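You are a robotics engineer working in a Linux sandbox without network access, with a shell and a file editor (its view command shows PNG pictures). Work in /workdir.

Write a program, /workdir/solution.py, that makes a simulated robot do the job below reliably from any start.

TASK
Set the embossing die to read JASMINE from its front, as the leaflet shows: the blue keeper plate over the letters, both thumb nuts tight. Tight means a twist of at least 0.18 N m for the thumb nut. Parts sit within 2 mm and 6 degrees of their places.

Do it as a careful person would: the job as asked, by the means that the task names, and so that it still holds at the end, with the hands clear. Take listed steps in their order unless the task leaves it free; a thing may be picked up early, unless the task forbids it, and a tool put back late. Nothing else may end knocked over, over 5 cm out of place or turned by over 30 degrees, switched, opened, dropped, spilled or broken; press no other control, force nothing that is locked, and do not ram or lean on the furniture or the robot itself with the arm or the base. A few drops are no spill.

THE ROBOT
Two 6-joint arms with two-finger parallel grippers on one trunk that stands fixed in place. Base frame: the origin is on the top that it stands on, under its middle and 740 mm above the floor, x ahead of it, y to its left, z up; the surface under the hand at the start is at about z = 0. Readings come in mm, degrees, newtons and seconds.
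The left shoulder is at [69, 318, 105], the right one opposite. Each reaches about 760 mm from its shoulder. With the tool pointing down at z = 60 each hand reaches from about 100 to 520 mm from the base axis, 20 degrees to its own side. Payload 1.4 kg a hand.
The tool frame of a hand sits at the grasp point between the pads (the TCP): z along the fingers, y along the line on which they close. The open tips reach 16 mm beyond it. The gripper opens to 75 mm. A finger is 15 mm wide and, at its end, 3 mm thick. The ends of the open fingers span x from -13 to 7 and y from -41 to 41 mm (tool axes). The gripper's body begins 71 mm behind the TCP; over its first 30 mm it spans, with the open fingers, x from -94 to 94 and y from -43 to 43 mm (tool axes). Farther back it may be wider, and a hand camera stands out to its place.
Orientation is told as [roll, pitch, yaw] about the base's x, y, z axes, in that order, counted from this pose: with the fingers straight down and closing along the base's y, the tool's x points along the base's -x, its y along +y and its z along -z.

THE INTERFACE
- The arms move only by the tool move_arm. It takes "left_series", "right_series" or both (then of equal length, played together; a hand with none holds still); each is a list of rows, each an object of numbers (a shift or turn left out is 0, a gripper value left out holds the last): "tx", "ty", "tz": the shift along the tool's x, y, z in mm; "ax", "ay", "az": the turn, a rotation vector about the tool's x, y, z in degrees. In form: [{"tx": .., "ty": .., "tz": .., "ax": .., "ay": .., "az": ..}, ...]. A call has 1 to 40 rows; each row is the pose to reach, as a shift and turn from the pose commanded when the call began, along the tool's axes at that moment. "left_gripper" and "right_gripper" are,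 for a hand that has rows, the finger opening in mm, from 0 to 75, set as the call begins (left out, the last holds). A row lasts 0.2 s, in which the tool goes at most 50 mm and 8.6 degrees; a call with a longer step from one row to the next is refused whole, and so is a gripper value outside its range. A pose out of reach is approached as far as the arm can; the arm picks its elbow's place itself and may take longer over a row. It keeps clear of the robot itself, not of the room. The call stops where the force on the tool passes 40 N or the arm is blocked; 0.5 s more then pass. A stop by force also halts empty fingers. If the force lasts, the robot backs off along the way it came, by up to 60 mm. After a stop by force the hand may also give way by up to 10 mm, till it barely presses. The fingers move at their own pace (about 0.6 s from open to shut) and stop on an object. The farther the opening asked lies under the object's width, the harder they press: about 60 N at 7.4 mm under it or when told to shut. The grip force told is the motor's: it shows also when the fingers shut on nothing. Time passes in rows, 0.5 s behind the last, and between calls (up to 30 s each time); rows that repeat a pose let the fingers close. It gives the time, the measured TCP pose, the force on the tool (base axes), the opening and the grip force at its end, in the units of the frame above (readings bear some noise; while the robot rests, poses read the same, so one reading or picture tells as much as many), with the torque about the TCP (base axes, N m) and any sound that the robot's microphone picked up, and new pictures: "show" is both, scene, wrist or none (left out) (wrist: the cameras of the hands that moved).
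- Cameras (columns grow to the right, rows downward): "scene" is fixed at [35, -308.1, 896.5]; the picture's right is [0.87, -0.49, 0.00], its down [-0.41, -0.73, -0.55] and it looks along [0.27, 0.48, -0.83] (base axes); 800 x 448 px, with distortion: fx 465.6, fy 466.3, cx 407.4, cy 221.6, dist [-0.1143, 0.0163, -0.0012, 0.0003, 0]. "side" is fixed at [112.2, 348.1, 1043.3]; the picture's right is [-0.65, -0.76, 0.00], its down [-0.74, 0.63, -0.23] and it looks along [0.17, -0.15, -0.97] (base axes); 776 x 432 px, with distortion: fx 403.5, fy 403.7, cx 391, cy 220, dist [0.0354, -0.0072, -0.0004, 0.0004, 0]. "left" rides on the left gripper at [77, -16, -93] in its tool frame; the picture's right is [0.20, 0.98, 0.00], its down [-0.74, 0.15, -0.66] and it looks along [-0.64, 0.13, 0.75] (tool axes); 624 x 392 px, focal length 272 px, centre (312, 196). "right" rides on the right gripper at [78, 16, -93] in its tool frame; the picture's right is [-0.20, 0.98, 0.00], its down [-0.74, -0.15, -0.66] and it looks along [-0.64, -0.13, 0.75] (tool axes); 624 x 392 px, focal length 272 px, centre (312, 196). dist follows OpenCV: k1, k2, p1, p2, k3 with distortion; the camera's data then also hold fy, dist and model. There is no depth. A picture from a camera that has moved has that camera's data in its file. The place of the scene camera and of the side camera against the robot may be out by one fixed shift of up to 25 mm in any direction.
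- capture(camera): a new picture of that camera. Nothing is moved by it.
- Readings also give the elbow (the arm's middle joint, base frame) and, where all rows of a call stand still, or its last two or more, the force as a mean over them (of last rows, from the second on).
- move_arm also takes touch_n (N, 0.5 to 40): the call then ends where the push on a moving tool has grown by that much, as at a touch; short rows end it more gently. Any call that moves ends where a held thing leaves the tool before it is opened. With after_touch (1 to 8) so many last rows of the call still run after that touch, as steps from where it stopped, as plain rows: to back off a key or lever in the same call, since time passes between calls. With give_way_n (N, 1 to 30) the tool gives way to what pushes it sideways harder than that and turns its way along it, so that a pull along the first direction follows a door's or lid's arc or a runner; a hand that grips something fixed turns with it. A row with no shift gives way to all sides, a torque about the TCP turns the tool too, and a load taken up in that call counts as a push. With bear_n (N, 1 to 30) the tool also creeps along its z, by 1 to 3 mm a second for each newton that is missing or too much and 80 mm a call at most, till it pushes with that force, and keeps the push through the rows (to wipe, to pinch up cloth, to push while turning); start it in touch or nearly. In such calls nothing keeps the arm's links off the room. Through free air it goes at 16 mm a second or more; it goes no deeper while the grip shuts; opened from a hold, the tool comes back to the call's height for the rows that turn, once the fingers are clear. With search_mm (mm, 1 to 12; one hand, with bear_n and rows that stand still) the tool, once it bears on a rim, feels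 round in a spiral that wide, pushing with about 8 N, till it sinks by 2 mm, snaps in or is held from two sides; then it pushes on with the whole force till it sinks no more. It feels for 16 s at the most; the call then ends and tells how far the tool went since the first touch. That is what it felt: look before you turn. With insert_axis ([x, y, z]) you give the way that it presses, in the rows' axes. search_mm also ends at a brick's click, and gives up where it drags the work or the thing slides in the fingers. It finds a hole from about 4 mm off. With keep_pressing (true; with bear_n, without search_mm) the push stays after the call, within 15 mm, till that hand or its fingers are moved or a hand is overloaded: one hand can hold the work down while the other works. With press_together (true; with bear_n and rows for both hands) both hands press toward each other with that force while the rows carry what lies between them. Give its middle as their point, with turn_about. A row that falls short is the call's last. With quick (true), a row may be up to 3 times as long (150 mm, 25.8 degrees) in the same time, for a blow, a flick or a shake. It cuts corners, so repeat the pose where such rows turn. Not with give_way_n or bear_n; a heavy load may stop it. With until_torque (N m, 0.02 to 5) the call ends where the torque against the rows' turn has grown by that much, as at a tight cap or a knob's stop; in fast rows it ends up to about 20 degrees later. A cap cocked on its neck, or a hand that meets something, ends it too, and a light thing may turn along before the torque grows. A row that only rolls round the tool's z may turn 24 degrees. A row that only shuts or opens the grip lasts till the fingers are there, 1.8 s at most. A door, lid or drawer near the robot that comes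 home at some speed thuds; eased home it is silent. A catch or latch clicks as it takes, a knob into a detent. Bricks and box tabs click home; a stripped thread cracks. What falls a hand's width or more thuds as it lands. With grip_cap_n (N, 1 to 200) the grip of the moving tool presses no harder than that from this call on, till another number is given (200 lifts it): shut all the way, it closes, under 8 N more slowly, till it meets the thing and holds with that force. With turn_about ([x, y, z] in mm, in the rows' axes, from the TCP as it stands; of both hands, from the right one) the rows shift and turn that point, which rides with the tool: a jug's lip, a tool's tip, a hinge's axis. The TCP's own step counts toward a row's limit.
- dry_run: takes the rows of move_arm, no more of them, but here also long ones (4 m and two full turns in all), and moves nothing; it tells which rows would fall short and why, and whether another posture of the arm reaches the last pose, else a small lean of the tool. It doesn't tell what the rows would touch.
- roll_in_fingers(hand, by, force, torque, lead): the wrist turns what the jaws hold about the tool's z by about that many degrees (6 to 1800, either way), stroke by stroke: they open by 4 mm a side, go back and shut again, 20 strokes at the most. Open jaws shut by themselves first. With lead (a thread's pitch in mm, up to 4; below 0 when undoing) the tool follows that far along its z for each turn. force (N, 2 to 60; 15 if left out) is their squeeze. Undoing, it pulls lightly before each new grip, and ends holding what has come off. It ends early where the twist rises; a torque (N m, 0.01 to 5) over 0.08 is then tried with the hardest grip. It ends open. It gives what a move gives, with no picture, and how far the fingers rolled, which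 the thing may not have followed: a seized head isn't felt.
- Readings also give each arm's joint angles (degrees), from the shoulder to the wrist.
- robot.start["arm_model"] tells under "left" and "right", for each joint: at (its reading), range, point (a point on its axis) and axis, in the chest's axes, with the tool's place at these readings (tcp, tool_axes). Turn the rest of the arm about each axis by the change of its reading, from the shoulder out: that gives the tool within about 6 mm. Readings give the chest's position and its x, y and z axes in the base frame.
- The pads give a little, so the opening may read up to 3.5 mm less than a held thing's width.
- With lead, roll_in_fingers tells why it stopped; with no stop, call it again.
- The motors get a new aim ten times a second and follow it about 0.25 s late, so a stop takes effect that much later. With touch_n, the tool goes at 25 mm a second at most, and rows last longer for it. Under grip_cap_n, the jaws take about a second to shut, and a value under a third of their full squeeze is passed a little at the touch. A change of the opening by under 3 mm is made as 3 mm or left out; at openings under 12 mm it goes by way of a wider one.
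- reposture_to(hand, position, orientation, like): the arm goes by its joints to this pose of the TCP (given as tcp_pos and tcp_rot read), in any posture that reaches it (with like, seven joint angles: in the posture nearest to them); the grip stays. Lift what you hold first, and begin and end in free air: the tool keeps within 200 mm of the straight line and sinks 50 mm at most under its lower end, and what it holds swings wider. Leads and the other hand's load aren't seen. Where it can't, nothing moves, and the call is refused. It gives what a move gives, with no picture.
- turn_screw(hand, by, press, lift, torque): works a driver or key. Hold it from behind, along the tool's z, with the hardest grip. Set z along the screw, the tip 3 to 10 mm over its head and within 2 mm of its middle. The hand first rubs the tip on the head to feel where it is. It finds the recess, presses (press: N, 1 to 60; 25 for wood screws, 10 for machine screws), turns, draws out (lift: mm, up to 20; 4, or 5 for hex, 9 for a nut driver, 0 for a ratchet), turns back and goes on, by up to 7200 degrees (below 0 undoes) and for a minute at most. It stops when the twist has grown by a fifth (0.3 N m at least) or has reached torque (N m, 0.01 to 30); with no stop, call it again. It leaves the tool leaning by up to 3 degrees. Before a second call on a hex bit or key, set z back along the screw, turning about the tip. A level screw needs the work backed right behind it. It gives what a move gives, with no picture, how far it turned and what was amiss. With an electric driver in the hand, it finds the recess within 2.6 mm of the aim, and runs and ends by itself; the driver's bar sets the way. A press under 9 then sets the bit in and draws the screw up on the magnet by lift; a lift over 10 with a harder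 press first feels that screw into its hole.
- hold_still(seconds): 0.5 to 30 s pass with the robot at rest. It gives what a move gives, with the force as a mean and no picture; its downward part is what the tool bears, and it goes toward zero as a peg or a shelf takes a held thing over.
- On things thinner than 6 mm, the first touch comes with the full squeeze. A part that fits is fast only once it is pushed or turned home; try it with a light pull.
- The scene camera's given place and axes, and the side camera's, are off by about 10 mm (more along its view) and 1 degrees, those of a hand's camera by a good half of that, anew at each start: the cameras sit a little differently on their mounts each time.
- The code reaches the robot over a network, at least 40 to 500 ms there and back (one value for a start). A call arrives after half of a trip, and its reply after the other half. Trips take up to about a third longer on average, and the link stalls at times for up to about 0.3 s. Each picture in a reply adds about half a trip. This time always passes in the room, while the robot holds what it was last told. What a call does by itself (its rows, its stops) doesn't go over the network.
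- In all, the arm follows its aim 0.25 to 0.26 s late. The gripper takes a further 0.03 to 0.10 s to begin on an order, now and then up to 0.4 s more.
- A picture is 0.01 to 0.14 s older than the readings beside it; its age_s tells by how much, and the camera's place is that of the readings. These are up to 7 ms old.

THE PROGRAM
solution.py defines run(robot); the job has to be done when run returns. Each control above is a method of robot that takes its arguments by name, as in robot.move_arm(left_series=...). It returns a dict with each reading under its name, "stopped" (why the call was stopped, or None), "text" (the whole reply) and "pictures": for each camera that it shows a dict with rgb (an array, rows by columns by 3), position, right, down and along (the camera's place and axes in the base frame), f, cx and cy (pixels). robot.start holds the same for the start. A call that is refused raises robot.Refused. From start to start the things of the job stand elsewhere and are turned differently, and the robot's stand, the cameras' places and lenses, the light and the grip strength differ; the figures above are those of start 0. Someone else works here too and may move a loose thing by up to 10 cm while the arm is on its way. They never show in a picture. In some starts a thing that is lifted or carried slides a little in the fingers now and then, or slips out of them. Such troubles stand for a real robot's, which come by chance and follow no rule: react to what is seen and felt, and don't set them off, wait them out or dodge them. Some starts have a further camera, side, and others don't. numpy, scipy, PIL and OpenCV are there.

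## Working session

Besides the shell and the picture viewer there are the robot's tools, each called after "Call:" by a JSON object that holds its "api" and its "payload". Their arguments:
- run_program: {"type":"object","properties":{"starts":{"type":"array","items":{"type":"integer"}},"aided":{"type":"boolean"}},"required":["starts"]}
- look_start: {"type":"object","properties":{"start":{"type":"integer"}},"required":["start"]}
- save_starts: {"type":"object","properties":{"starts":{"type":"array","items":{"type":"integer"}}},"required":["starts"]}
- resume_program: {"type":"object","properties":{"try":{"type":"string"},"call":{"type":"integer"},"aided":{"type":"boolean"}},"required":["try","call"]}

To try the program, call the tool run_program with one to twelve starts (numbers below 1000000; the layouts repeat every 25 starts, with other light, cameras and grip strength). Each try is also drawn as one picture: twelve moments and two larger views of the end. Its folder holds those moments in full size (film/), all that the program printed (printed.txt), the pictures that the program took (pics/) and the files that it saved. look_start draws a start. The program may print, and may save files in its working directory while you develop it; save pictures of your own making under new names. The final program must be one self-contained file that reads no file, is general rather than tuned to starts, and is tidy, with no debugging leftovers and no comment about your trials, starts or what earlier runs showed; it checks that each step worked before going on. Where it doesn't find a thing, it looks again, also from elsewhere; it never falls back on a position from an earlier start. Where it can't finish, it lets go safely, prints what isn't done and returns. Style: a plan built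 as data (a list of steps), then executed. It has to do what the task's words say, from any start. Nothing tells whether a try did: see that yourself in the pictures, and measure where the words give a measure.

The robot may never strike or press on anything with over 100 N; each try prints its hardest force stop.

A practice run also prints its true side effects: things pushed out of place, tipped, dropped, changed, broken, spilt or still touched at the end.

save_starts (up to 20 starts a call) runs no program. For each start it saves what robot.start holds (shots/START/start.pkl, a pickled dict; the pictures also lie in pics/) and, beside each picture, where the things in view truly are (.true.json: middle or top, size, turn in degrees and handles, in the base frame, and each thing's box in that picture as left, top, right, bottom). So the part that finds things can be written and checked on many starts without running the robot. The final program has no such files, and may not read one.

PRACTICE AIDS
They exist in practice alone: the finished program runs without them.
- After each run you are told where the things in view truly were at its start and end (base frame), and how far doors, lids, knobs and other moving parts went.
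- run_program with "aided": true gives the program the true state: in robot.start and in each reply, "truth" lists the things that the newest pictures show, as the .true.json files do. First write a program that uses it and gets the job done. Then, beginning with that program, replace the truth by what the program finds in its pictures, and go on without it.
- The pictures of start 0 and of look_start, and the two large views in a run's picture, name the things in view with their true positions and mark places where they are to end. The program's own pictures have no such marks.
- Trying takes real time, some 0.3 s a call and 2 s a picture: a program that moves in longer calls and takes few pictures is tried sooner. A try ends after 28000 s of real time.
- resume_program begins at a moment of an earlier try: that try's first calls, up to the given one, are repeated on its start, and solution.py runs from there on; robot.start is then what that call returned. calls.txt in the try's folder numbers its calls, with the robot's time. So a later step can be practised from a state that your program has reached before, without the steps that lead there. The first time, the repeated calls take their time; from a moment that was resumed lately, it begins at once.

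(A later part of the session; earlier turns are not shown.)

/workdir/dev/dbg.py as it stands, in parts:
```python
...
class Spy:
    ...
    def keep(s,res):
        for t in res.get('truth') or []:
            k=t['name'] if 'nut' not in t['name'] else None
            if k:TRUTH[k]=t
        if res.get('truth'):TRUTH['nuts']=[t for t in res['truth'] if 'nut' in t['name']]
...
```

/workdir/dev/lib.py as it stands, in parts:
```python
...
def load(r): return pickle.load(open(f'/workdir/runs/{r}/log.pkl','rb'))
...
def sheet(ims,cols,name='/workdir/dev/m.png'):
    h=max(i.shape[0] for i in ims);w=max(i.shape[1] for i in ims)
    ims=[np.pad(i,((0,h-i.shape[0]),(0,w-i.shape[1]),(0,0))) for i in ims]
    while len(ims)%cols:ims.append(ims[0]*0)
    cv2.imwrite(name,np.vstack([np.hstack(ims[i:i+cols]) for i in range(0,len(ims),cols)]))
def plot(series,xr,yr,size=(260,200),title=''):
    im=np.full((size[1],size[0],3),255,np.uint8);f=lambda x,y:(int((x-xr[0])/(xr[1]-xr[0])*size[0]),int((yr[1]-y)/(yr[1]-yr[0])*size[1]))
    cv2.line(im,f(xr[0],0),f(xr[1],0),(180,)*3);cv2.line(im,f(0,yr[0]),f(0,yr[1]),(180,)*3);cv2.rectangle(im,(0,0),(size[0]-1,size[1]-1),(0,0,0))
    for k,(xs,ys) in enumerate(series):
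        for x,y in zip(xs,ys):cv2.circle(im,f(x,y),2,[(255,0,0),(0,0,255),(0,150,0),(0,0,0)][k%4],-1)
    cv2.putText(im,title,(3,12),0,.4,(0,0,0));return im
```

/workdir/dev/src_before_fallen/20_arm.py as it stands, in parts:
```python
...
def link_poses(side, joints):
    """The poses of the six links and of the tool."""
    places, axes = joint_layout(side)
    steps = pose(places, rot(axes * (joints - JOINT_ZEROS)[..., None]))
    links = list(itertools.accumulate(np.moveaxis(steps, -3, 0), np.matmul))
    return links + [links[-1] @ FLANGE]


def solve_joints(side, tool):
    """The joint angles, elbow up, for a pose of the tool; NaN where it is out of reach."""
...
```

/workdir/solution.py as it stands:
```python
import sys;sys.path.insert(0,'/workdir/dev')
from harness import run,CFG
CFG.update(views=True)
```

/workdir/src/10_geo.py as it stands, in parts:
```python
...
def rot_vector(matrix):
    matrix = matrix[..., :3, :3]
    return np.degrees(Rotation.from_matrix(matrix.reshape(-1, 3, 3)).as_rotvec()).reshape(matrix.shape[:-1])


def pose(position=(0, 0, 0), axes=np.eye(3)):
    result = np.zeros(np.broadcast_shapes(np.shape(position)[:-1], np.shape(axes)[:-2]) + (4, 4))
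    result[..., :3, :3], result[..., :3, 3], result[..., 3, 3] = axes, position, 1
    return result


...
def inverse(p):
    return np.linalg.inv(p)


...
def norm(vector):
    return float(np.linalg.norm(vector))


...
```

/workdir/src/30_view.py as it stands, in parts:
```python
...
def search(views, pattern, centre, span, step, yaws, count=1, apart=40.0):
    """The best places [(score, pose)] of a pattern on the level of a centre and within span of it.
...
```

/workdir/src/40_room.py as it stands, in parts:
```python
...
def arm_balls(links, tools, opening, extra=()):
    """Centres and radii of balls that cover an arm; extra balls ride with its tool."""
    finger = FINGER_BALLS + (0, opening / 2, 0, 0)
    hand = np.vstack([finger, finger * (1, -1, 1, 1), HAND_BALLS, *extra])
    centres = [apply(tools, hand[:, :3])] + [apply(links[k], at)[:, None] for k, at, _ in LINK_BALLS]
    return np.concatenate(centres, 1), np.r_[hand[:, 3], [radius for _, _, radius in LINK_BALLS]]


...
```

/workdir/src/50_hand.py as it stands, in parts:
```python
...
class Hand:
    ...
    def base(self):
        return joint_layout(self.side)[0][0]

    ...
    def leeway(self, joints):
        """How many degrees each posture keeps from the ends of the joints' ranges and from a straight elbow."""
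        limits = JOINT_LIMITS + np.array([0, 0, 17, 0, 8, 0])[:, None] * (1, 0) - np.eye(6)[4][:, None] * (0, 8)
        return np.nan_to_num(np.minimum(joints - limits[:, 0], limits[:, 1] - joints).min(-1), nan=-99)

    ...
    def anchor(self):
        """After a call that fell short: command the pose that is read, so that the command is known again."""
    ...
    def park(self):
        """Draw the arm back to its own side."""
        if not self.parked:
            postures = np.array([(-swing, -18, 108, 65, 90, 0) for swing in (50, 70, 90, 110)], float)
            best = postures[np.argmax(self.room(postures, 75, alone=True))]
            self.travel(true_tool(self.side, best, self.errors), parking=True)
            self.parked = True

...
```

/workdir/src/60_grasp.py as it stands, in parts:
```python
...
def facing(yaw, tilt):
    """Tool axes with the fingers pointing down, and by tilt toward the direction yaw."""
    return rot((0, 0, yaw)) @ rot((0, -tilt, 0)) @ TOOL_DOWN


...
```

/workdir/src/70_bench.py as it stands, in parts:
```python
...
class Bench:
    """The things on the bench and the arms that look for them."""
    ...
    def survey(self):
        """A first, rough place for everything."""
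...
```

```bash
cd /workdir; awk -F'[][|]' '$2>=98 && $2<=170' runs/044_start26/out.txt | cut -c1-230 | head -40; echo ....; awk -F'[][|]' '$2>=314 && $2<=425' runs/044_start26/out.txt | cut -c1-260
```

```text
[98|286s] spot r plate 150 [-6.92  6.08 -0.52 -0.36  0.01  0.18] 0.68 272 [ 473. -244.    0.] 150 ([482.0, -245.0, 4.0], -30.0, 0)
[98|286s] done: fetch the far parts
[98|286s] ===== set the letter J
[98|286s] move letter J left cost 2.1 tilt 16 final
[101|302s] spot l letter J 20 [0.87 0.33 0.03 0.19 0.05 3.5 ] 0.91 87 [279. 101.   4.] 1 ([282.0, 100.0, 19.0], 0.0, 0)
[104|308s] again [-0.17 -0.01  0.41 -0.01  0.18  0.28] 0.95 100
[105|310s] play 2 0 None w 17.1 56.2 [-0.02  0.    0.  ] [-1.2  1.3 -0.7] 
[106|312s] trouble with 'set the letter J': the letter J is not held as it should be
[107|312s] STOPPED move_arm stopped in row 1 (left hand): the held thing left the tool; the commanded pose is now the measured one
[109|316s] trouble with 'set the letter J': the letter J is not held as it should be
[113|323s] fallen? letter J 150 [(0, [275.0, 100.0, 19.0], 0.81, 82)] ([279.0, 100.0, 19.0], 0.0, 0)
[113|323s] spot l letter J 10 [-86.2   -8.43   4.47  -0.16  -0.07  -0.26] 0.80 94 [275. 100.   4.] -1 ([279.0, 100.0, 19.0], 0.0, 0)
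[113|323s] spot l letter J 150 [-86.2   -8.43   4.47  -0.16  -0.07  -0.26] 0.80 94 [275. 100.   4.] -1 ([279.0, 100.0, 19.0], 0.0, 0)
[113|323s] move letter J left cost 1.9 tilt 16 final
[115|328s] spot l letter J 20 [ 0.16 -0.01  0.34  0.24 -0.05  0.26] 0.92 102 [275. 100.   4.] 0 ([279.0, 100.0, 19.0], 0.0, 0)
[118|335s] again [-0.24  0.08  0.02 -0.01  0.09  0.21] 0.98 103
[119|336s] play 2 0 None w 17.1 56.4 [-0.01 -0.06  0.03] [-0.6  1.4  0.5] 
[120|338s] STOPPED move_arm stopped in row 8 (left hand): the held thing left the tool; the commanded pose is now the measured one
[120|338s] trouble with 'set the letter J': the left arm was stopped: stopped in row 8 (left hand): the held thing left the tool; the commanded pose is now the measured one
[125|345s] fallen? letter J 150 [(89, [251.0, 100.0, 12.0], 0.61, 54)] ([257.0, 100.0, 12.0], -180.0, 90)
[125|345s] spot l letter J 150 [ -9.53  -0.64  12.01  -5.42 -89.29  -5.45] None [266.  98.  12.] 6 ([257.0, 100.0, 12.0], -180.0, 90)
[125|345s] move letter J right cost 6.6 tilt 49 spot [271.22 -12.13   1.55] -60 rim False
[128|364s] fallen? letter J 20 [] ([257.0, 100.0, 12.0], -180.0, 90)
[128|364s] spot r letter J 20 NONE None [266.  98.  12.] 6 ([257.0, 100.0, 12.0], -180.0, 90)
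[130|366s] fallen? letter J 20 [(90, [256.0, 102.0, 13.0], 0.81, 64)] ([257.0, 100.0, 12.0], -180.0, 90)
[130|366s] spot r letter J 20 [ 5.29  1.68  0.9   0.06 -0.42 -0.37] None [271. 100.  13.] 3 ([257.0, 100.0, 12.0], -180.0, 90)
[135|378s] again [ 0.65 -0.81  0.32  0.53  0.76  0.15] 0.69 41
[139|387s] again [ 0.95  0.19  0.35  0.6  -0.34 -0.02] 0.62 37
[140|389s] play 2 0 None w 23.1 55.7 [-0.04  0.01  0.  ] [0.6 0.8 0.8] 
[145|403s] set down letter J lean 9 [271.22 -12.13   1.55]
[147|406s] fallen? letter J 150 [(3, [266.0, -15.0, 14.0], 0.7, 73)] ([272.0, -17.0, 15.0], -60.0, 0)
[147|406s] spot r letter J 10 [-4.75 -2.95 -2.04  8.62  5.01  0.45] 0.72 69 [266. -15.   0.] -60 ([272.0, -17.0, 15.0], -60.0, 0)
[147|406s] spot r letter J 150 [-4.75 -2.95 -2.04  8.62  5.01  0.45] 0.72 69 [266. -15.   0.] -60 ([272.0, -17.0, 15.0], -60.0, 0)
[147|406s] move letter J left cost 2.1 tilt 16 final
[150|421s] spot l letter J 20 [ 2.95 -3.51  0.32 -0.21  0.04 -0.36] 0.90 108 [269. -19.   0.] -60 ([272.0, -17.0, 15.0], -60.0, 0)
[155|432s] again [0.91 1.24 0.45 0.02 0.12 0.02] 0.88 100
[158|437s] again [ 0.28 -0.07  0.38  0.13  0.    0.05] 0.88 92
[159|438s] play 2 0 None w 17.1 55.8 [-0.02  0.02 -0.02] [-0.2  0.  -0.1] 
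[162|445s] held [ 0.03  0.02 -0.03  0.    0.05  0.01] 0.9/38 0.9/38 0.8/36 0.6/31 0.6/32 0.6/26 0.7/34 ([412.0, 9.0, 60.0], 0.0, 0)
[162|445s] die l [-0.3  -0.09  0.49 -0.09  0.05 -0.09] 0.86 183
....
[314|797s] done: lay the keeper plate
[314|797s] ===== fasten nut 1
[314|797s] move nut right cost 2.2 tilt 10 final
[316|803s] spot r nut 20 [ 1.51  0.56 -4.31  0.18  0.14  0.01] 0.85 66 [ 478. -158.    0.] 0 [([643.0, 58.0, 9.0], 109.0, 0), ([480.0, -158.0, 9.0], 33.0, 0)]
[321|814s] again [ 0.04  0.77  0.09 -0.15  0.23  0.  ] 0.92 72
[322|816s] play 2 0 None w 27.6 55.6 [-0.01  0.   -0.01] [-1.8 -1.3 -0.4] 
[324|821s] STOPPED move_arm stopped in row 9 (right hand): the held thing left the tool; the commanded pose is now the measured one
[324|821s] trouble with 'fasten nut 1': the right arm was stopped: stopped in row 9 (right hand): the held thing left the tool; the commanded pose is now the measured one
[328|828s] fallen? nut 150 [(178, [360.0, -80.0, 5.0], 0.82, 88)] [([643.0, 58.0, 9.0], 109.0, 0), ([362.0, -81.0, 9.0], -179.0, 180)]
[328|828s] spot r nut 150 [-32.27 -60.01  16.98  26.07 176.37   0.01] None [360. -80.  17.] 139 [([643.0, 58.0, 9.0], 109.0, 0), ([362.0, -81.0, 9.0], -179.0, 180)]
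[328|828s] move nut right cost 12.3 tilt 134 spot [ 129.52 -242.75   15.68] 120 rim False
[330|838s] fallen? nut 20 [(179, [358.0, -77.0, 3.0], 0.67, 71)] [([643.0, 58.0, 9.0], 109.0, 0), ([362.0, -81.0, 9.0], -179.0, 180)]
[330|838s] spot r nut 20 [-1.74  2.95 -2.1  -0.04  0.68 -0.48] None [358. -77.  15.] 139 [([643.0, 58.0, 9.0], 109.0, 0), ([362.0, -81.0, 9.0], -179.0, 180)]
[335|849s] again [-0.64  0.29  1.1  -0.72  0.04 -0.01] 0.43 35
[339|858s] again [-0.14 -0.25 -0.11 -0.05  0.64 -0.01] 0.31 23
[340|859s] play 2 0 None w 27.3 55.8 [-0.01  0.03  0.03] [0.6 0.2 0.1] 
[345|872s] set down nut lean 94 [ 129.52 -242.75   15.68]
[350|877s] fallen? nut 150 [(92, [119.0, -245.0, 14.0], 0.64, 58)] [([643.0, 58.0, 9.0], 109.0, 0), ([128.0, -241.0, 15.0], 126.0, 90)]
[350|877s] spot r nut 150 [-0.94  4.84 -1.07 -1.3   1.78  0.47] None [ 129. -238.   15.] 124 [([643.0, 58.0, 9.0], 109.0, 0), ([128.0, -241.0, 15.0], 126.0, 90)]
[350|877s] move nut right cost 8.2 tilt 92 spot [ 155.35 -119.27   14.91] 150 rim False
[355|887s] fallen? nut 20 [(94, [119.0, -245.0, 14.0], 0.62, 56)] [([643.0, 58.0, 9.0], 109.0, 0), ([128.0, -241.0, 15.0], 126.0, 90)]
[355|887s] spot r nut 20 [ 0.2   0.32  0.08  1.05 -1.44  0.21] None [ 129. -238.   15.] 121 [([643.0, 58.0, 9.0], 109.0, 0), ([128.0, -241.0, 15.0], 126.0, 90)]
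[369|902s] fallen? nut 150 [(91, [120.0, -244.0, 14.0], 0.77, 70)] [([643.0, 58.0, 9.0], 109.0, 0), ([128.0, -241.0, 15.0], 126.0, 90)]
[369|902s] spot r nut 150 [ 0.89  0.33 -0.52 -1.63  2.37 -1.13] None [ 130. -237.   14.] 125 [([643.0, 58.0, 9.0], 109.0, 0), ([128.0, -241.0, 15.0], 126.0, 90)]
[369|902s] move nut right cost 8.1 tilt 91 spot [ 155.71 -119.45   14.52] 150 rim False
[374|911s] fallen? nut 20 [(91, [120.0, -245.0, 14.0], 0.85, 67)] [([643.0, 58.0, 9.0], 109.0, 0), ([128.0, -241.0, 15.0], 126.0, 90)]
[374|911s] spot r nut 20 [ 0.21 -0.33  0.01 -0.25  0.31 -0.07] None [ 130. -238.   14.] 126 [([643.0, 58.0, 9.0], 109.0, 0), ([128.0, -241.0, 15.0], 126.0, 90)]
[389|926s] fallen? nut 150 [] [([643.0, 58.0, 9.0], 109.0, 0), ([128.0, -241.0, 15.0], 126.0, 90)]
[389|926s] spot r nut 150 NONE None [ 130. -238.   14.] 126 [([643.0, 58.0, 9.0], 109.0, 0), ([128.0, -241.0, 15.0], 126.0, 90)]
[396|944s] fallen? nut 150 [(90, [124.0, -251.0, 15.0], 0.73, 78)] [([643.0, 58.0, 9.0], 109.0, 0), ([128.0, -241.0, 15.0], 126.0, 90)]
[396|944s] spot l nut 150 [ 3.75 -6.2   0.33 -0.4   0.51  0.67] None [ 134. -244.   15.] 128 [([643.0, 58.0, 9.0], 109.0, 0), ([128.0, -241.0, 15.0], 126.0, 90)]
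[396|944s] move nut right cost 8.0 tilt 90 spot [ 156.04 -119.63   14.19] 150 rim False
[403|966s] fallen? nut 20 [] [([643.0, 58.0, 9.0], 109.0, 0), ([128.0, -241.0, 15.0], 126.0, 90)]
[403|966s] spot r nut 20 NONE None [ 134. -244.   15.] 128 [([643.0, 58.0, 9.0], 109.0, 0), ([128.0, -241.0, 15.0], 126.0, 90)]
[408|971s] fallen? nut 20 [] [([643.0, 58.0, 9.0], 109.0, 0), ([128.0, -241.0, 15.0], 126.0, 90)]
[408|971s] spot r nut 20 NONE None [ 134. -244.   15.] 128 [([643.0, 58.0, 9.0], 109.0, 0), ([128.0, -241.0, 15.0], 126.0, 90)]
[413|976s] fallen? nut 150 [] [([643.0, 58.0, 9.0], 109.0, 0), ([128.0, -241.0, 15.0], 126.0, 90)]
[413|976s] spot r nut 150 NONE None [ 134. -244.   15.] 128 [([643.0, 58.0, 9.0], 109.0, 0), ([128.0, -241.0, 15.0], 126.0, 90)]
[419|993s] fallen? nut 150 [(90, [125.0, -251.0, 15.0], 0.76, 81)] [([643.0, 58.0, 9.0], 109.0, 0), ([128.0, -241.0, 15.0], 126.0, 90)]
[419|993s] spot l nut 150 [ 0.73  0.43  0.57  0.35 -0.49  0.65] None [ 134. -243.   15.] 127 [([643.0, 58.0, 9.0], 109.0, 0), ([128.0, -241.0, 15.0], 126.0, 90)]
[419|993s] move nut right cost 8.0 tilt 90 spot [ 155.85 -119.52   14.36] 150 rim False
```

```bash
cd /workdir; awk -F'[][|]' '$2>=326 && $2<=405' runs/044_start41/out.txt | cut -c1-260
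```

```text
[326|861s] done: fasten nut 1
[326|861s] ===== fasten nut 2
[326|861s] move nut left cost 1.7 tilt 0 final
[331|880s] spot l nut 20 [-2.94 -8.73  2.58 -0.63  0.2  -0.03] 0.91 71 [-136.    6.    0.] 0 [([245.0, 231.0, 41.0], -5.0, 0), ([-135.0, 9.0, 9.0], -51.0, 0)]
[346|893s] spot l nut 150 [ 0.2  -0.55  1.97 -0.72  0.06  0.  ] 0.94 73 [-136.    6.    0.] 0 [([245.0, 231.0, 41.0], -5.0, 0), ([-135.0, 9.0, 9.0], -51.0, 0)]
[346|893s] move nut left cost 1.7 tilt 0 final
[348|897s] spot l nut 20 [ 0.76  1.33  3.77 -0.82 -0.27 -0.  ] 0.90 70 [-135.    7.    0.] 0 [([245.0, 231.0, 41.0], -5.0, 0), ([-135.0, 9.0, 9.0], -51.0, 0)]
[352|906s] again [-0.78  0.25  0.85 -0.06 -0.02 -0.  ] 0.85 66
[353|907s] play 2 0 None w 28.0 55.2 [-0.04  0.    0.  ] [-0.2  0.7 -0.1] 
[355|918s] STOPPED move_arm stopped in row 1 (left hand): the held thing left the tool; the commanded pose is now the measured one
[355|918s] trouble with 'fasten nut 2': the left arm was stopped: stopped in row 1 (left hand): the held thing left the tool; the commanded pose is now the measured one
[363|929s] fallen? nut 150 [(2, [-136.0, 6.0, 12.0], 0.87, 66)] [([245.0, 231.0, 41.0], -5.0, 0), ([-135.0, 7.0, 9.0], -53.0, 0)]
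[363|929s] spot l nut 10 [ 1.84 -2.84 -1.55  0.41  0.56 -0.21] 0.87 66 [-137.    6.    0.] 0 [([245.0, 231.0, 41.0], -5.0, 0), ([-135.0, 7.0, 9.0], -53.0, 0)]
[363|929s] spot l nut 150 [ 1.84 -2.84 -1.55  0.41  0.56 -0.21] 0.87 66 [-137.    6.    0.] 0 [([245.0, 231.0, 41.0], -5.0, 0), ([-135.0, 7.0, 9.0], -53.0, 0)]
[363|929s] move nut left cost 1.7 tilt 0 final
[365|933s] spot l nut 20 [ 0.48 -0.85  2.79 -0.86 -0.03  0.  ] 0.97 76 [-136.    5.    0.] 0 [([245.0, 231.0, 41.0], -5.0, 0), ([-135.0, 7.0, 9.0], -53.0, 0)]
[367|936s] again [-0.04 -0.12  1.51  0.02 -0.03  0.  ] 0.86 67
[371|944s] again [ 0.18  0.01  0.57 -0.03  0.01 -0.  ] 0.91 71
[372|946s] play 2 0 None w 28.0 55.3 [ 0.01 -0.02 -0.01] [-0.2 -0.1 -0.3] 
[378|960s] held [ 0.19  0.06  0.16  0.01 -0.08  0.  ] 0.6/31 0.7/35 0.3/12 0.7/32 0.7/34 0.6/29 0.5/25 [([245.0, 231.0, 41.0], -5.0, 0), ([-147.0, 21.0, 77.0], -48.0, 2)]
[378|960s] die l NONE 0.00 0
[381|963s] trouble with 'fasten nut 2': the left arm cannot reach that far
[387|971s] set down nut lean 0 [-60. 110.   0.]
[393|978s] spot l nut 150 [-91.71 -92.38   2.51  -0.64  -0.32 -60.  ] 0.96 75 [-152.   18.    0.] 0 [([245.0, 231.0, 41.0], -5.0, 0), ([-150.0, 20.0, 9.0], -43.0, 0)]
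[393|978s] move nut left cost 1.7 tilt 0 final
[398|985s] spot l nut 20 [ 0.15  0.03  2.82 -0.57  0.19  0.  ] 0.96 75 [-152.   18.    0.] 0 [([245.0, 231.0, 41.0], -5.0, 0), ([-150.0, 20.0, 9.0], -43.0, 0)]
[398|985s] trouble with 'fasten nut 2': the left arm cannot reach that far
[398|985s] move nut left cost 1.7 tilt 0 final
[403|992s] spot l nut 20 [ 0.07  0.03  2.95 -0.48  0.14  0.  ] 0.96 75 [-151.   18.    0.] 0 [([245.0, 231.0, 41.0], -5.0, 0), ([-150.0, 20.0, 9.0], -43.0, 0)]
[403|992s] trouble with 'fasten nut 2': the left arm cannot reach that far
[403|992s] move nut left cost 1.7 tilt 0 final
```

```bash
cd /workdir/dev; cat > t42.py <<'EOF'
# print calls of a run: python3 t42.py RUN lo hi side
from lib import *
run,lo,hi,side=sys.argv[1],int(sys.argv[2]),int(sys.argv[3]),sys.argv[4]
LOG,STATE=pickle.load(open(f'/workdir/runs/{run}/log.pkl','rb'))
for n,name,kw,res in LOG:
    if lo<=n<=hi and side+'_tcp_pos' in res:
        ex=' | '.join(l for l in res['text'].split('\n') if l and not l.startswith(('left_','right_','chest','t:')))[:int(sys.argv[5]) if len(sys.argv)>5 else 200]
        print(n,round(res['t']),name[:4],{k[-7:]:v for k,v in kw.items() if k not in('position','orientation','like')},np.round(res[side+'_tcp_pos']),np.delete(np.round(res[side+'_joint angles']),2),res[side+'_gripper_width'],ex)
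EOF
python3 t42.py 044_start41 326 400 left 260
```

```text
326 861 move {} [244. 234.  98.] [ 32. -16. 124.  71.  90. -75.] 42.4 left joints allow a turn about the tool's z of: [40.0, -210.0]
327 876 move {'gripper': 47.4} [-128.   80.   92.] [140.   4. 108.  67.  91. -85.] 47.6 left hand out of reach, approached as far as the arm can: row 21 (row 21: the arm would meet the robot's body; short by 24.0 mm and 0.0 degrees) | left joints allow a turn about the tool's z of: [30.0, -120.0]
328 877 repo {'hand': 'left'} [-128.   80.   91.] [140.   4. 108.  67.  91. -85.] 47.6 
329 878 move {} [-128.   80.   91.] [140.   4. 108.  67.  91. -85.] 47.6 left hand out of reach, approached as far as the arm can: row 1 (row 1: the arm would meet the robot's body; short by 9.0 mm and 0.0 degrees) | left joints allow a turn about the tool's z of: [0.0, -120.0]
330 879 repo {'hand': 'left'} [-128.   80.   91.] [140.   4. 108.  67.  91. -85.] 47.6 
331 880 move {'show': 'wrist'} [-128.   80.   91.] [140.   4. 108.  67.  91. -85.] 47.6 left joints allow a turn about the tool's z of: [0.0, -120.0]
332 881 move {'gripper': 47.4} [-128.   80.   91.] [140.   4. 108.  67.  91. -85.] 47.6 left hand out of reach, approached as far as the arm can: row 1 (row 1: the arm would meet the robot's body; short by 7.0 mm and 0.0 degrees) | left joints allow a turn about the tool's z of: [0.0, -120.0]
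333 882 repo {'hand': 'left'} [-128.   80.   91.] [140.   4. 108.  67.  91. -85.] 47.6 
334 882 move {} [-128.   80.   91.] [140.   4. 108.  67.  91. -85.] 47.6 left hand out of reach, approached as far as the arm can: row 1 (row 1: the arm would meet the robot's body; short by 5.0 mm and 0.0 degrees) | left joints allow a turn about the tool's z of: [0.0, -120.0]
335 883 repo {'hand': 'left'} [-128.   80.   91.] [140.   4. 108.  67.  91. -85.] 47.6 
336 884 move {} [-128.   80.   91.] [140.   4. 108.  67.  91. -85.] 47.6 left hand out of reach, approached as far as the arm can: row 1 (row 1: the arm would meet the robot's body; short by 35.0 mm and 0.0 degrees) | left joints allow a turn about the tool's z of: [0.0, -120.0]
337 885 repo {'hand': 'left'} [-128.   80.   91.] [140.   4. 108.  67.  91. -85.] 47.6 
338 886 move {} [-128.   80.   91.] [140.   4. 108.  67.  91. -85.] 47.6 left hand out of reach, approached as far as the arm can: row 1 (row 1: the arm would meet the robot's body; short by 47.0 mm and 0.0 degrees) | left joints allow a turn about the tool's z of: [0.0, -120.0]
339 887 repo {'hand': 'left'} [-128.   80.   91.] [140.   4. 108.  67.  91. -85.] 47.6 
340 888 move {} [-127.   81.   94.] [140.   4. 108.  68.  91. -85.] 47.6 left hand out of reach, approached as far as the arm can: row 2 (row 2: the arm would meet the robot's body; short by 8.0 mm and 0.0 degrees) | left joints allow a turn about the tool's z of: [0.0, -120.0]
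341 888 repo {'hand': 'left'} [-127.   81.   94.] [140.   4. 108.  68.  91. -85.] 47.6 
342 890 move {'gripper': 75.0} [-127.   80.   94.] [140.   4. 108.  68.  91. -85.] 75.2 left hand out of reach, approached as far as the arm can: row 1 (row 1: the arm would meet the robot's body; short by 13.0 mm and 3.0 degrees) | left joints allow a turn about the tool's z of: [0.0, -120.0]
343 891 repo {'hand': 'left'} [-127.   81.   94.] [140.   4. 108.  68.  91. -85.] 75.2 
344 892 move {} [-127.   81.   94.] [140.   4. 108.  68.  91. -85.] 75.2 left hand out of reach, approached as far as the arm can: row 1 (row 1: the arm would meet the robot's body; short by 5.0 mm and 1.0 degrees) | left joints allow a turn about the tool's z of: [0.0, -120.0]
345 892 repo {'hand': 'left'} [-127.   81.   94.] [140.   4. 108.  68.  91. -85.] 75.2 
346 893 move {'show': 'wrist'} [-127.   81.   94.] [140.   4. 108.  68.  91. -85.] 75.2 left joints allow a turn about the tool's z of: [0.0, -120.0]
347 896 move {'gripper': 47.4} [-141.    1.   58.] [131.  19.  98.  63.  91. -94.] 47.2 left joints allow a turn about the tool's z of: [20.0, -10.0]
348 897 move {'show': 'wrist'} [-140.    1.   58.] [131.  19.  98.  63.  91. -94.] 47.2 left joints allow a turn about the tool's z of: [20.0, -10.0]
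349 899 move {} [-141.    3.   26.] [132.  20. 104.  55.  92. -93.] 47.2 left joints allow a turn about the tool's z of: [20.0, -80.0]
350 902 move {} [-141.    4.   27.] [132.  21. 103.  56.  91. -93.] 47.2 left joints allow a turn about the tool's z of: [20.0, -80.0]
351 905 move {} [-142.    3.   28.] [132.  20. 103.  55.  92. -93.] 47.2 left joints allow a turn about the tool's z of: [20.0, -80.0]
352 906 move {'show': 'wrist'} [-142.    3.   28.] [132.  20. 103.  55.  92. -93.] 47.2 left joints allow a turn about the tool's z of: [20.0, -80.0]
353 907 move {'gripper': 0.0} [-142.    3.   28.] [132.  20. 103.  55.  92. -93.] 28.0 left joints allow a turn about the tool's z of: [20.0, -80.0]
354 910 move {} [-142.    4.   69.] [132.  18.  97.  64.  92. -93.] 28.0 left joints allow a turn about the tool's z of: [20.0, -10.0]
355 918 move {} [-144.    5.   73.] [132.  18.  96.  65.  92. -92.] 0.0 left joints allow a turn about the tool's z of: [20.0, -10.0] | stopped in row 1 (left hand): the held thing left the tool; the commanded pose is now the measured one
356 919 repo {'hand': 'left'} [-144.    5.   73.] [132.  18.  96.  64.  92. -92.] 0.0 
357 921 move {'gripper': 40.0} [-144.    5.   73.] [132.  18.  96.  64.  92. -92.] 40.0 left joints allow a turn about the tool's z of: [20.0, -10.0]
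358 922 move {} [-143.    5.   92.] [132.  17.  93.  69.  92. -92.] 40.0 left joints allow a turn about the tool's z of: [20.0, 0.0]
359 925 move {'gripper': 75.0} [-136.    7.  162.] [ 137.   10.   89.   77.  104. -102.] 75.2 left hand out of reach, approached as far as the arm can: row 4 (row 4: the arm would meet the robot's body; short by 8.0 mm and 2.0 degrees) | left joints allow a turn about the tool's z of: [10.0, 0.0]
360 926 repo {'hand': 'left'} [-136.    7.  162.] [ 137.   10.   89.   77.  104. -101.] 75.2 
361 927 move {} [-135.    8.  163.] [ 137.   10.   89.   77.  104. -102.] 75.2 left hand out of reach, approached as far as the arm can: row 1 (row 1: the arm would meet the robot's body; short by 3.0 mm and 1.0 degrees) | left joints allow a turn about the tool's z of: [10.0, 0.0]
362 928 repo {'hand': 'left'} [-135.    8.  162.] [ 137.   10.   89.   77.  104. -102.] 75.2 
363 929 move {'show': 'wrist'} [-135.    8.  163.] [ 137.   10.   89.   77.  104. -102.] 75.2 left joints allow a turn about the tool's z of: [10.0, 0.0]
364 932 move {'gripper': 47.4} [-143.    1.   61.] [132.  20.  96.  64.  91. -93.] 47.2 left joints allow a turn about the tool's z of: [20.0, -10.0]
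365 933 move {'show': 'wrist'} [-143.    1.   61.] [132.  20.  96.  64.  91. -93.] 47.2 left joints allow a turn about the tool's z of: [20.0, -10.0]
366 935 move {} [-143.    2.   27.] [132.  21. 103.  56.  91. -93.] 47.2 left joints allow a turn about the tool's z of: [20.0, -80.0]
367 936 move {'show': 'wrist'} [-143.    2.   27.] [132.  21. 103.  56.  91. -93.] 47.2 left joints allow a turn about the tool's z of: [20.0, -80.0]
368 937 move {} [-142.    2.   27.] [132.  21. 103.  55.  92. -93.] 47.2 left joints allow a turn about the tool's z of: [20.0, -70.0]
369 940 move {} [-142.    2.   28.] [132.  21. 102.  56.  91. -93.] 47.2 left joints allow a turn about the tool's z of: [20.0, -70.0]
370 943 move {} [-143.    1.   28.] [132.  21. 103.  56.  92. -93.] 47.2 left joints allow a turn about the tool's z of: [20.0, -80.0]
371 944 move {'show': 'wrist'} [-143.    1.   28.] [132.  21. 103.  56.  92. -93.] 47.2 left joints allow a turn about the tool's z of: [20.0, -80.0]
372 946 move {'gripper': 0.0} [-143.    1.   28.] [132.  21. 103.  55.  92. -93.] 28.0 left joints allow a turn about the tool's z of: [20.0, -80.0]
373 948 move {} [-142.    2.   70.] [132.  18.  96.  65.  91. -93.] 28.0 left joints allow a turn about the tool's z of: [20.0, -10.0]
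374 956 move {} [-154.   17.   97.] [134.  16.  93.  69.  90. -86.] 28.0 left hand out of reach, approached as far as the arm can: row 2 (row 2: the arm would meet the robot's body; short by 5.0 mm and 1.0 degrees) | left joints allow a turn about the tool's z of: [30.0, 0.0]
375 957 repo {'hand': 'left'} [-154.   17.   96.] [134.  16.  93.  69.  90. -86.] 28.0 
376 958 move {} [-153.   17.   96.] [134.  16.  93.  69.  90. -86.] 28.0 left hand out of reach, approached as far as the arm can: row 1 (row 1: the arm would meet the robot's body; short by 6.0 mm and 2.0 degrees) | left joints allow a turn about the tool's z of: [30.0, 0.0]
377 959 repo {'hand': 'left'} [-153.   17.   96.] [134.  16.  93.  69.  90. -86.] 28.0 
378 960 move {'show': 'wrist'} [-153.   17.   96.] [134.  16.  93.  69.  90. -86.] 28.0 left joints allow a turn about the tool's z of: [30.0, 0.0]
379 961 move {} [-152.   17.   96.] [134.  16.  93.  69.  90. -86.] 28.0 left hand out of reach, approached as far as the arm can: row 1 (row 1: the arm would meet the robot's body; short by 4.0 mm and 2.0 degrees) | left joints allow a turn about the tool's z of: [30.0, 0.0]
380 962 move {} [-152.   17.   96.] [134.  16.  93.  69.  90. -85.] 28.0 left hand out of reach, approached as far as the arm can: row 1 (row 1: the arm would meet the robot's body; short by 3.0 mm and 2.0 degrees) | left joints allow a turn about the tool's z of: [30.0, 0.0]
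381 963 move {} [-152.   17.   96.] [134.  16.  93.  69.  90. -85.] 28.0 left hand out of reach, approached as far as the arm can: row 1 (row 1: the arm would meet the robot's body; short by 11.0 mm and 8.0 degrees) | left joints allow a turn about the tool's z of: [30.0, 0.0]
382 966 move {} [-152.   17.   96.] [134.  16.  93.  69.  90. -85.] 28.0 left hand out of reach, approached as far as the arm can: row 1 (row 1: the arm would meet the robot's body; short by 16.0 mm and 0.0 degrees) | left joints allow a turn about the tool's z of: [30.0, 0.0]
383 967 move {} [-152.   17.   96.] [134.  16.  93.  69.  90. -85.] 28.0 left hand out of reach, approached as far as the arm can: row 1 (row 1: the arm would meet the robot's body; short by 5.0 mm and 3.0 degrees) | left joints allow a turn about the tool's z of: [30.0, 0.0]
384 968 move {} [-152.   17.   96.] [134.  16.  93.  69.  90. -85.] 28.0 left hand out of reach, approached as far as the arm can: row 1 (row 1: the arm would meet the robot's body; short by 4.0 mm and 1.0 degrees) | left joints allow a turn about the tool's z of: [30.0, 0.0]
385 969 repo {'hand': 'left'} [-152.   17.   97.] [134.  16.  93.  69.  90. -85.] 28.0 
386 970 move {'gripper': 40.0} [-152.   17.   97.] [134.  16.  93.  69.  90. -85.] 40.0 left joints allow a turn about the tool's z of: [30.0, 0.0]
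387 971 move {} [-152.   17.   97.] [134.  16.  93.  69.  90. -85.] 40.0 left hand out of reach, approached as far as the arm can: row 1 (row 1: the arm would meet the robot's body; short by 4.0 mm and 2.0 degrees) | left joints allow a turn about the tool's z of: [30.0, 0.0]
388 973 repo {'hand': 'left'} [-152.   17.   97.] [134.  16.  93.  69.  90. -85.] 40.0 
389 975 move {'gripper': 75.0} [-153.   17.   97.] [134.  16.  93.  69.  90. -85.] 74.8 left hand out of reach, approached as far as the arm can: row 1 (row 1: the arm would meet the robot's body; short by 10.0 mm and 4.0 degrees) | left joints allow a turn about the tool's z of: [30.0, 0.0]
390 976 repo {'hand': 'left'} [-153.   17.   97.] [134.  16.  93.  69.  90. -85.] 74.8 
391 976 move {} [-153.   17.   97.] [134.  16.  93.  69.  90. -85.] 74.8 left hand out of reach, approached as far as the arm can: row 1 (row 1: the arm would meet the robot's body; short by 7.0 mm and 2.0 degrees) | left joints allow a turn about the tool's z of: [30.0, 0.0]
392 977 repo {'hand': 'left'} [-153.   17.   97.] [134.  16.  93.  69.  90. -85.] 74.8 
393 978 move {'show': 'wrist'} [-153.   17.   97.] [134.  16.  93.  69.  90. -85.] 74.8 left joints allow a turn about the tool's z of: [30.0, 0.0]
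394 981 move {'gripper': 47.4} [-153.   17.   97.] [134.  16.  93.  69.  90. -85.] 46.8 left hand out of reach, approached as far as the arm can: row 1 (row 1: the arm would meet the robot's body; short by 22.0 mm and 0.0 degrees) | left joints allow a turn about the tool's z of: [30.0, 0.0]
395 982 repo {'hand': 'left'} [-153.   17.   97.] [134.  16.  93.  69.  90. -85.] 46.8 
396 983 move {} [-153.   17.   97.] [134.  16.  93.  69.  90. -85.] 46.8 left hand out of reach, approached as far as the arm can: row 1 (row 1: the arm would meet the robot's body; short by 5.0 mm and 4.0 degrees) | left joints allow a turn about the tool's z of: [30.0, 0.0]
397 984 repo {'hand': 'left'} [-153.   17.   97.] [134.  16.  93.  69.  90. -85.] 46.8 
398 985 move {'show': 'wrist'} [-153.   17.   97.] [134.  16.  93.  69.  90. -85.] 46.8 left joints allow a turn about the tool's z of: [30.0, 0.0]
399 988 move {'gripper': 47.4} [-153.   17.   97.] [134.  16.  93.  69.  90. -85.] 46.8 left hand out of reach, approached as far as the arm can: row 1 (row 1: the arm would meet the robot's body; short by 24.0 mm and 0.0 degrees) | left joints allow a turn about the tool's z of: [30.0, 0.0]
400 989 repo {'hand': 'left'} [-153.   17.   97.] [134.  16.  93.  69.  90. -85.] 46.8 
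```

```bash
cd /workdir/dev; python3 t42.py 044_start26 345 375 right 260; python3 t42.py 044_start26 105 110 left 300
```

```text
345 872 move {} [ 136. -238.   63.] [ 38.  11. 126.  81.  89.  -1.] 39.3 right joints allow a turn about the tool's z of: [100.0, -100.0]
346 874 move {'gripper': 75.0} [ 134. -241.   80.] [ 39.  -2. 128.  81.  89.  -2.] 75.0 right hand out of reach, approached as far as the arm can: row 3 (row 3: the arm would meet the robot's body; short by 7.0 mm and 5.0 degrees) | right joints allow a turn about the tool's z of: [40.0, -30.0]
347 874 repo {'hand': 'right'} [ 134. -241.   80.] [ 38.  -2. 128.  81.  89.  -2.] 75.0 
348 875 move {} [ 133. -241.   81.] [ 39.  -4. 128.  81.  89.  -2.] 75.0 right hand out of reach, approached as far as the arm can: row 1 (row 1: the arm would meet the robot's body; short by 4.0 mm and 2.0 degrees) | right joints allow a turn about the tool's z of: [40.0, -30.0]
349 876 repo {'hand': 'right'} [ 133. -241.   81.] [ 38.  -4. 128.  81.  89.  -2.] 75.0 
350 877 move {'show': 'wrist'} [ 133. -241.   81.] [ 38.  -4. 128.  81.  89.  -2.] 75.0 right joints allow a turn about the tool's z of: [40.0, -40.0]
351 884 move {'gripper': 75.0} [ 133. -241.   81.] [ 38.  -4. 129.  81.  89.  -2.] 75.0 right hand out of reach, approached as far as the arm can: row 2 (row 2: the arm would meet the robot's body; short by 8.0 mm and 10.0 degrees) | right joints allow a turn about the tool's z of: [40.0, -40.0]
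352 885 repo {'hand': 'right'} [ 133. -241.   81.] [ 38.  -4. 129.  81.  89.  -2.] 75.0 
353 886 move {} [ 133. -241.   81.] [ 38.  -4. 129.  81.  89.  -2.] 75.0 right hand out of reach, approached as far as the arm can: row 1 (row 1: the arm would meet the robot's body; short by 3.0 mm and 3.0 degrees) | right joints allow a turn about the tool's z of: [40.0, -40.0]
354 886 repo {'hand': 'right'} [ 133. -241.   81.] [ 38.  -4. 129.  81.  89.  -2.] 75.0 
355 887 move {'show': 'wrist'} [ 133. -241.   81.] [ 38.  -4. 129.  81.  89.  -2.] 75.0 right joints allow a turn about the tool's z of: [40.0, -40.0]
356 889 move {'gripper': 38.000000000026276} [ 133. -241.   81.] [ 38.  -5. 129.  81.  89.  -2.] 38.1 right hand out of reach, approached as far as the arm can: row 1 (row 1: the arm would meet the robot's body; short by 3.0 mm and 3.0 degrees) | right joints allow a turn about the tool's z of: [100.0, -100.0]
357 890 repo {'hand': 'right'} [ 133. -241.   81.] [ 38.  -5. 129.  81.  89.  -2.] 38.1 
358 891 move {} [ 133. -241.   81.] [ 38.  -5. 129.  81.  89.  -2.] 38.1 right hand out of reach, approached as far as the arm can: row 2 (row 2: the arm would meet the robot's body; short by 8.0 mm and 4.0 degrees) | right joints allow a turn about the tool's z of: [110.0, -100.0]
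359 892 repo {'hand': 'right'} [ 133. -241.   81.] [ 38.  -5. 129.  81.  89.  -2.] 38.1 
360 893 move {} [ 133. -241.   80.] [ 38.  -5. 129.  81.  89.  -2.] 38.1 right hand out of reach, approached as far as the arm can: row 1 (row 1: the arm would meet the robot's body; short by 11.0 mm and 6.0 degrees) | right joints allow a turn about the tool's z of: [110.0, -100.0]
361 894 repo {'hand': 'right'} [ 133. -241.   80.] [ 38.  -5. 129.  81.  89.  -2.] 38.1 
362 894 move {} [ 134. -241.   80.] [ 38.  -5. 129.  81.  89.  -2.] 38.1 right hand out of reach, approached as far as the arm can: row 1 (row 1: the arm would meet the robot's body; short by 14.0 mm and 8.0 degrees) | right joints allow a turn about the tool's z of: [110.0, -100.0]
363 895 repo {'hand': 'right'} [ 134. -241.   80.] [ 38.  -5. 129.  81.  89.  -2.] 38.1 
364 897 move {} [ 133. -242.  118.] [ 38. -17. 125.  86.  89.  -3.] 38.1 right joints allow a turn about the tool's z of: [40.0, -40.0]
365 898 move {'gripper': 75.0} [ 129. -244.  116.] [ 39. -23. 127.  85.  89.  -3.] 75.0 right hand out of reach, approached as far as the arm can: row 2 (row 2: the arm would meet the robot's body; short by 3.0 mm and 3.0 degrees) | right joints allow a turn about the tool's z of: [30.0, -20.0]
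366 899 repo {'hand': 'right'} [ 129. -244.  116.] [ 39. -23. 127.  85.  89.  -3.] 75.0 
367 900 move {} [ 129. -244.  116.] [ 39. -24. 127.  85.  89.  -3.] 75.0 right hand out of reach, approached as far as the arm can: row 1 (row 1: the arm would meet the robot's body; short by 3.0 mm and 3.0 degrees) | right joints allow a turn about the tool's z of: [30.0, -20.0]
368 901 repo {'hand': 'right'} [ 129. -244.  116.] [ 39. -24. 127.  85.  89.  -3.] 75.0 
369 902 move {'show': 'wrist'} [ 129. -244.  116.] [ 39. -24. 127.  85.  89.  -3.] 75.0 right joints allow a turn about the tool's z of: [30.0, -20.0]
370 908 move {'gripper': 75.0} [ 130. -244.  115.] [ 39. -24. 127.  84.  89.  -3.] 75.0 right hand out of reach, approached as far as the arm can: row 1 (row 1: the arm would meet the robot's body; short by 12.0 mm and 3.0 degrees) | right joints allow a turn about the tool's z of: [30.0, -20.0]
371 908 repo {'hand': 'right'} [ 130. -244.  115.] [ 39. -24. 127.  84.  89.  -3.] 75.0 
372 909 move {} [ 130. -243.  114.] [ 39. -24. 128.  84.  89.  -3.] 75.0 right hand out of reach, approached as far as the arm can: row 1 (row 1: the arm would meet the robot's body; short by 3.0 mm and 1.0 degrees) | right joints allow a turn about the tool's z of: [30.0, -20.0]
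373 910 repo {'hand': 'right'} [ 130. -244.  114.] [ 39. -24. 128.  84.  89.  -3.] 75.0 
374 911 move {'show': 'wrist'} [ 130. -244.  114.] [ 39. -24. 128.  84.  89.  -3.] 75.0 right joints allow a turn about the tool's z of: [30.0, -20.0]
375 912 move {'gripper': 38.00000000002824} [ 130. -243.  114.] [ 39. -24. 128.  84.  89.  -3.] 38.1 right hand out of reach, approached as far as the arm can: row 1 (row 1: the arm would meet the robot's body; short by 3.0 mm and 1.0 degrees) | right joints allow a turn about the tool's z of: [40.0, -40.0]
105 310 move {'gripper': 0.0} [276.  94.  36.] [ 44.   4. 121.  42. 101.  41.] 17.1 left joints allow a turn about the tool's z of: [170.0, -70.0]
106 312 move {} [276.  94.  78.] [ 44.   1. 114.  52. 101.  41.] 7.5 left joints allow a turn about the tool's z of: [170.0, -70.0]
107 312 move {} [276.  94.  78.] [ 44.   1. 114.  52. 101.  41.] 0.0 left joints allow a turn about the tool's z of: [170.0, -70.0] | stopped in row 1 (left hand): the held thing left the tool; the commanded pose is now the measured one
108 314 repo {'hand': 'left'} [276.  94.  78.] [ 44.   1. 114.  52. 101.  41.] 0.0 
109 316 move {} [360. 103.  68.] [ 34.  13. 102.  48.  98.  30.] 0.0 left joints allow a turn about the tool's z of: [150.0, -90.0]
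110 317 move {'gripper': 40.0} [360. 103.  68.] [ 34.  13. 102.  48.  98.  30.] 39.9 left joints allow a turn about the tool's z of: [150.0, -90.0]
```

```bash
cd /workdir
cat > dev/x20.py <<'EOF'
from lib import *
import re
def run(robot):
    b=Bench(robot);b.survey()
    for h in b.hands:h.park()
    rng=np.random.default_rng(1);out=[];t0=time.time()
    def dry(h,Q):
        S=inverse(h.command)@link_poses(h.side,Q)[-1]
        rows=[dict(zip(("tx","ty","tz","ax","ay","az"),r)) for r in np.c_[S[:,:3,3],rot_vector(S)].tolist()]
        try:t=robot.dry_run(**{h.side+'_series':rows})['text']
        except robot.Refused as e:return -2,str(e)
        m=re.search(r'row (\d+)',t);return (int(m[1])-1 if m else -1),t
    for n in range(900):
        h=b.hands[n%3==2];h.anchor();mode=rng.integers(0,5)
        for _ in range(5000):
            c,(r0,r1)=(np.zeros(3),(20,170)) if mode<2 else (h.base*(1,1,0),(40,200))
            a=rng.uniform(0,360);p=c+rot(a*UP)[:,0]*rng.uniform(r0,r1)+UP*rng.choice([rng.uniform(15,70),rng.uniform(15,260)])
            B=solve_joints(h.side,pose(p,facing(rng.uniform(0,360),rng.choice([0,rng.uniform(-40,48)]))))
            if mode==4:B=rng.uniform((-145,-50,25,-60,20,-115),(170,80,170,86,160,115))
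            if h.leeway(B)<2:continue
            A=B+rng.normal(0,1,6)*(35,20,25,25,12,10)
            TA,TB=link_poses(h.side,np.array([A,B]))[-1][:,:3,3]
            if h.leeway(A)>2 and TB[2]>12 and TA[2]>12 and norm(TA[:2])>190 and norm(TA[:2]-h.base[:2])>200:break
        M=np.r_[A[0],-18,95,65,90,A[5]]
        Q=np.vstack([np.linspace(h.joints,M,9)[1:],np.linspace(M,A,7)[1:],np.linspace(A,B,27)[1:]])
        k,t=dry(h,Q)
        if n<6:print(k,t[:330])
        rec=dict(side=h.side,Q=Q,k=k,t=t,other=h.other.joints)
        if k>0:
            F=np.vstack([Q[:k][np.unique(np.linspace(0,k-1,min(k,26)).round().astype(int))],np.linspace(Q[k-1],Q[k],15)[1:]])
            k2,t2=dry(h,F);rec.update(F=F,k2=k2,t2=t2)
        out.append(rec)
        if time.time()-t0>540:break
    pickle.dump(out,open('keep.pkl','wb'));print(len(out),sum(r['k']>0 for r in out))
EOF
printf "import sys;sys.path.insert(0,'/workdir/dev')\nfrom x20 import run\n" > solution.py
```

```text
(no output)
```

Call:
{"api": "run_program", "payload": {"starts": [0], "aided": true}}

```text
start 0: the program ran to its end; ended at 217 s after 1356 calls; force stops 0; side effects: none; picture: runs/045_start0/film.png
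truly, at the start (base frame, mm): letter j block middle [351.0, 364.0, 19.0], turned -72.0 degrees; letter a block middle [336.0, 410.0, 19.0], turned -72.0 degrees; letter s block middle [404.0, 382.0, 19.0], turned -72.0 degrees; letter m block middle [359.0, 519.0, 19.0], turned -72.0 degrees; letter i block middle [389.0, 427.0, 19.0], turned -72.0 degrees; letter n block middle [291.0, 547.0, 19.0], turned -72.0 degrees; letter e block middle [306.0, 501.0, 19.0], turned -72.0 degrees; keeper plate middle [468.0, -146.0, 18.0], turned -100.0 degrees; thumb nut middle [362.0, -86.0, 9.0], turned 113.0 degrees; thumb nut middle [191.0, -146.0, 9.0], turned 150.0 degrees; letter t block middle [344.0, 564.0, 19.0], turned -72.0 degrees; plate rest middle [468.0, -146.0, 7.0], turned -100.0 degrees; letter o block middle [321.0, 456.0, 19.0], turned -72.0 degrees; letter tray middle [348.0, 464.0, 7.0], turned -72.0 degrees; letter l block middle [374.0, 473.0, 19.0], turned -72.0 degrees
truly, at the end (base frame, mm): letter j block middle [351.0, 364.0, 19.0], turned -72.0 degrees; letter a block middle [336.0, 410.0, 19.0], turned -72.0 degrees; letter s block middle [404.0, 382.0, 19.0], turned -72.0 degrees; letter m block middle [359.0, 519.0, 19.0], turned -72.0 degrees; letter i block middle [389.0, 427.0, 19.0], turned -72.0 degrees; letter n block middle [291.0, 547.0, 19.0], turned -72.0 degrees; letter e block middle [306.0, 501.0, 19.0], turned -72.0 degrees; keeper plate middle [468.0, -146.0, 18.0], turned -100.0 degrees; thumb nut middle [362.0, -86.0, 9.0], turned 113.0 degrees; thumb nut middle [191.0, -146.0, 9.0], turned 150.0 degrees; letter o block middle [321.0, 456.0, 19.0], turned -72.0 degrees; letter tray middle [348.0, 464.0, 7.0], turned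 -72.0 degrees; letter t block middle [344.0, 564.0, 19.0], turned -72.0 degrees; letter l block middle [374.0, 473.0, 19.0], turned -72.0 degrees; inner lid middle [270.0, -900.0, 8.0], turned -90.0 degrees
36 left hand would fall short: row 37, 38, 39, 40 (row 37: the arm would meet the robot's body; short by 20.0 mm and 4.0 degrees; no clear posture reaches the last pose from here)
6 left hand would fall short: row 7, 8, 9, 10, 11, 12, 13, 14, 15, 16, 17, 18, 19, 20, 21, 22, 23, 24, 25, 26, 27, 28, 29, 30, 31, 32, 33, 34, 35, 36, 37, 38, 39, 40 (row 7: the arm would meet the robot's body; short by 90.0 mm and 10.0 degrees; no clear posture reaches the last pose from here)
9 right hand would fall short: row 10, 11, 12, 13, 14, 15, 16, 17, 18, 19, 20, 21, 22, 23, 24, 25, 26, 27, 28, 29, 30, 31, 32, 33, 34, 35, 36, 37, 38, 39, 40 (row 10: the arm would meet the robot's body; short by 22.0 mm and 2.0 degrees; another posture of the arm reaches the last pose)
5 left hand would fall short: row 6, 7, 8, 9, 10, 11, 12, 13, 14, 15, 16, 17, 18, 19, 20, 21, 22, 23, 24, 25, 26, 27, 28, 29, 30, 31, 32, 33, 34, 35, 36, 37, 38, 39, 40 (row 6: the arm would meet the robot's body; short by 40.0 mm and 9.0 degrees; no clear posture reaches the last pose from here; it does with the tool turned by [1
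31 left hand would fall short: row 32, 33, 34, 35, 36, 37, 38, 39, 40 (row 32: the arm would meet the robot's body; short by 9.0 mm and 4.0 degrees; no clear posture reaches the last pose from here)
-1 every row is in reach
838 514
```

```bash
cd /workdir/dev; cat > t43.py <<'EOF'
from lib import *
import re,collections
D=pickle.load(open('/workdir/runs/045_start0/keep.pkl','rb'))
why=collections.Counter(re.search(r'\(row \d+: ([^;]*)',r['t2'])[1] if r.get('k2',-1)>=0 else str((min(r['k'],1),r.get('k2'))) for r in D)
BD=[];FREE=[]
for r in D:
    FREE+=[(r['side'],q) for q in (r['Q'][:r['k']] if r['k']>=0 else r['Q'] if r['k']==-1 else [])]
    if r.get('k2',-1)>=len(r.get('F',[]))-14 and 'body' in r['t2'].split(';')[0]:BD.append((r['side'],r['F'][r['k2']]))
def balls(side,q,opening=75):
    q=np.atleast_2d(q);Lk=link_poses(side,q);c,r=arm_balls(Lk,Lk[-1],opening);return c*(1,SIDES[side],1),r
if __name__=='__main__':
    print(why,len(BD),len(FREE))
    P=[];Bq=[]
    for s,q in BD:
        c,r=balls(s,q);c=c[0]
        dp=np.hypot(c[:,0],c[:,1])-r
        hb=np.arange(len(r))<len(r)-10
        db=np.where(hb,np.hypot(np.hypot(c[:,0]-60,c[:,1]-300),np.maximum(c[:,2]-105,0))-r,999)
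        (P if dp.min()<db.min() else Bq).append((dp.min(),dp.argmin(),c[dp.argmin(),2],db.min(),db.argmin(),c[db.argmin(),2]))
    P,Bq=np.array(P),np.array(Bq)
    print(len(P),np.percentile(P[:,0],[0,5,25,50,75,90,95,100]));print(len(Bq),np.percentile(Bq[:,3],[0,5,25,50,75,90,95,100]))
    nf=2*len(FINGER_BALLS);nh=nf+len(HAND_BALLS)
    def grp(X,d,i,z):return [(X[m,d],X[m,z]) for m in (X[:,i]<nf,(X[:,i]>=nf)&(X[:,i]<nf+14),(X[:,i]>=nf+14)&(X[:,i]<nh),X[:,i]>=nh)]
    sheet([plot(grp(P,0,1,2),(-20,160),(0,520),(500,420),'pole: dist vs z; blue finger red body green cam black link'),plot(grp(Bq,3,4,5),(-20,160),(0,520),(500,420),'base')],2)
EOF
rm -f m.png; python3 t43.py
```

```text
Traceback (most recent call last):
  File "/workdir/dev/t43.py", line 8, in <module>
    if r.get('k2',-1)>=len(r.get('F',[]))-14 and 'body' in r['t2'].split(';')[0]:BD.append((r['side'],r['F'][r['k2']]))
                                                           ~^^^^^^
KeyError: 't2'
```

View /workdir/dev/m.png

```text
The path /workdir/dev/m.png does not exist. Please provide a valid path.
```

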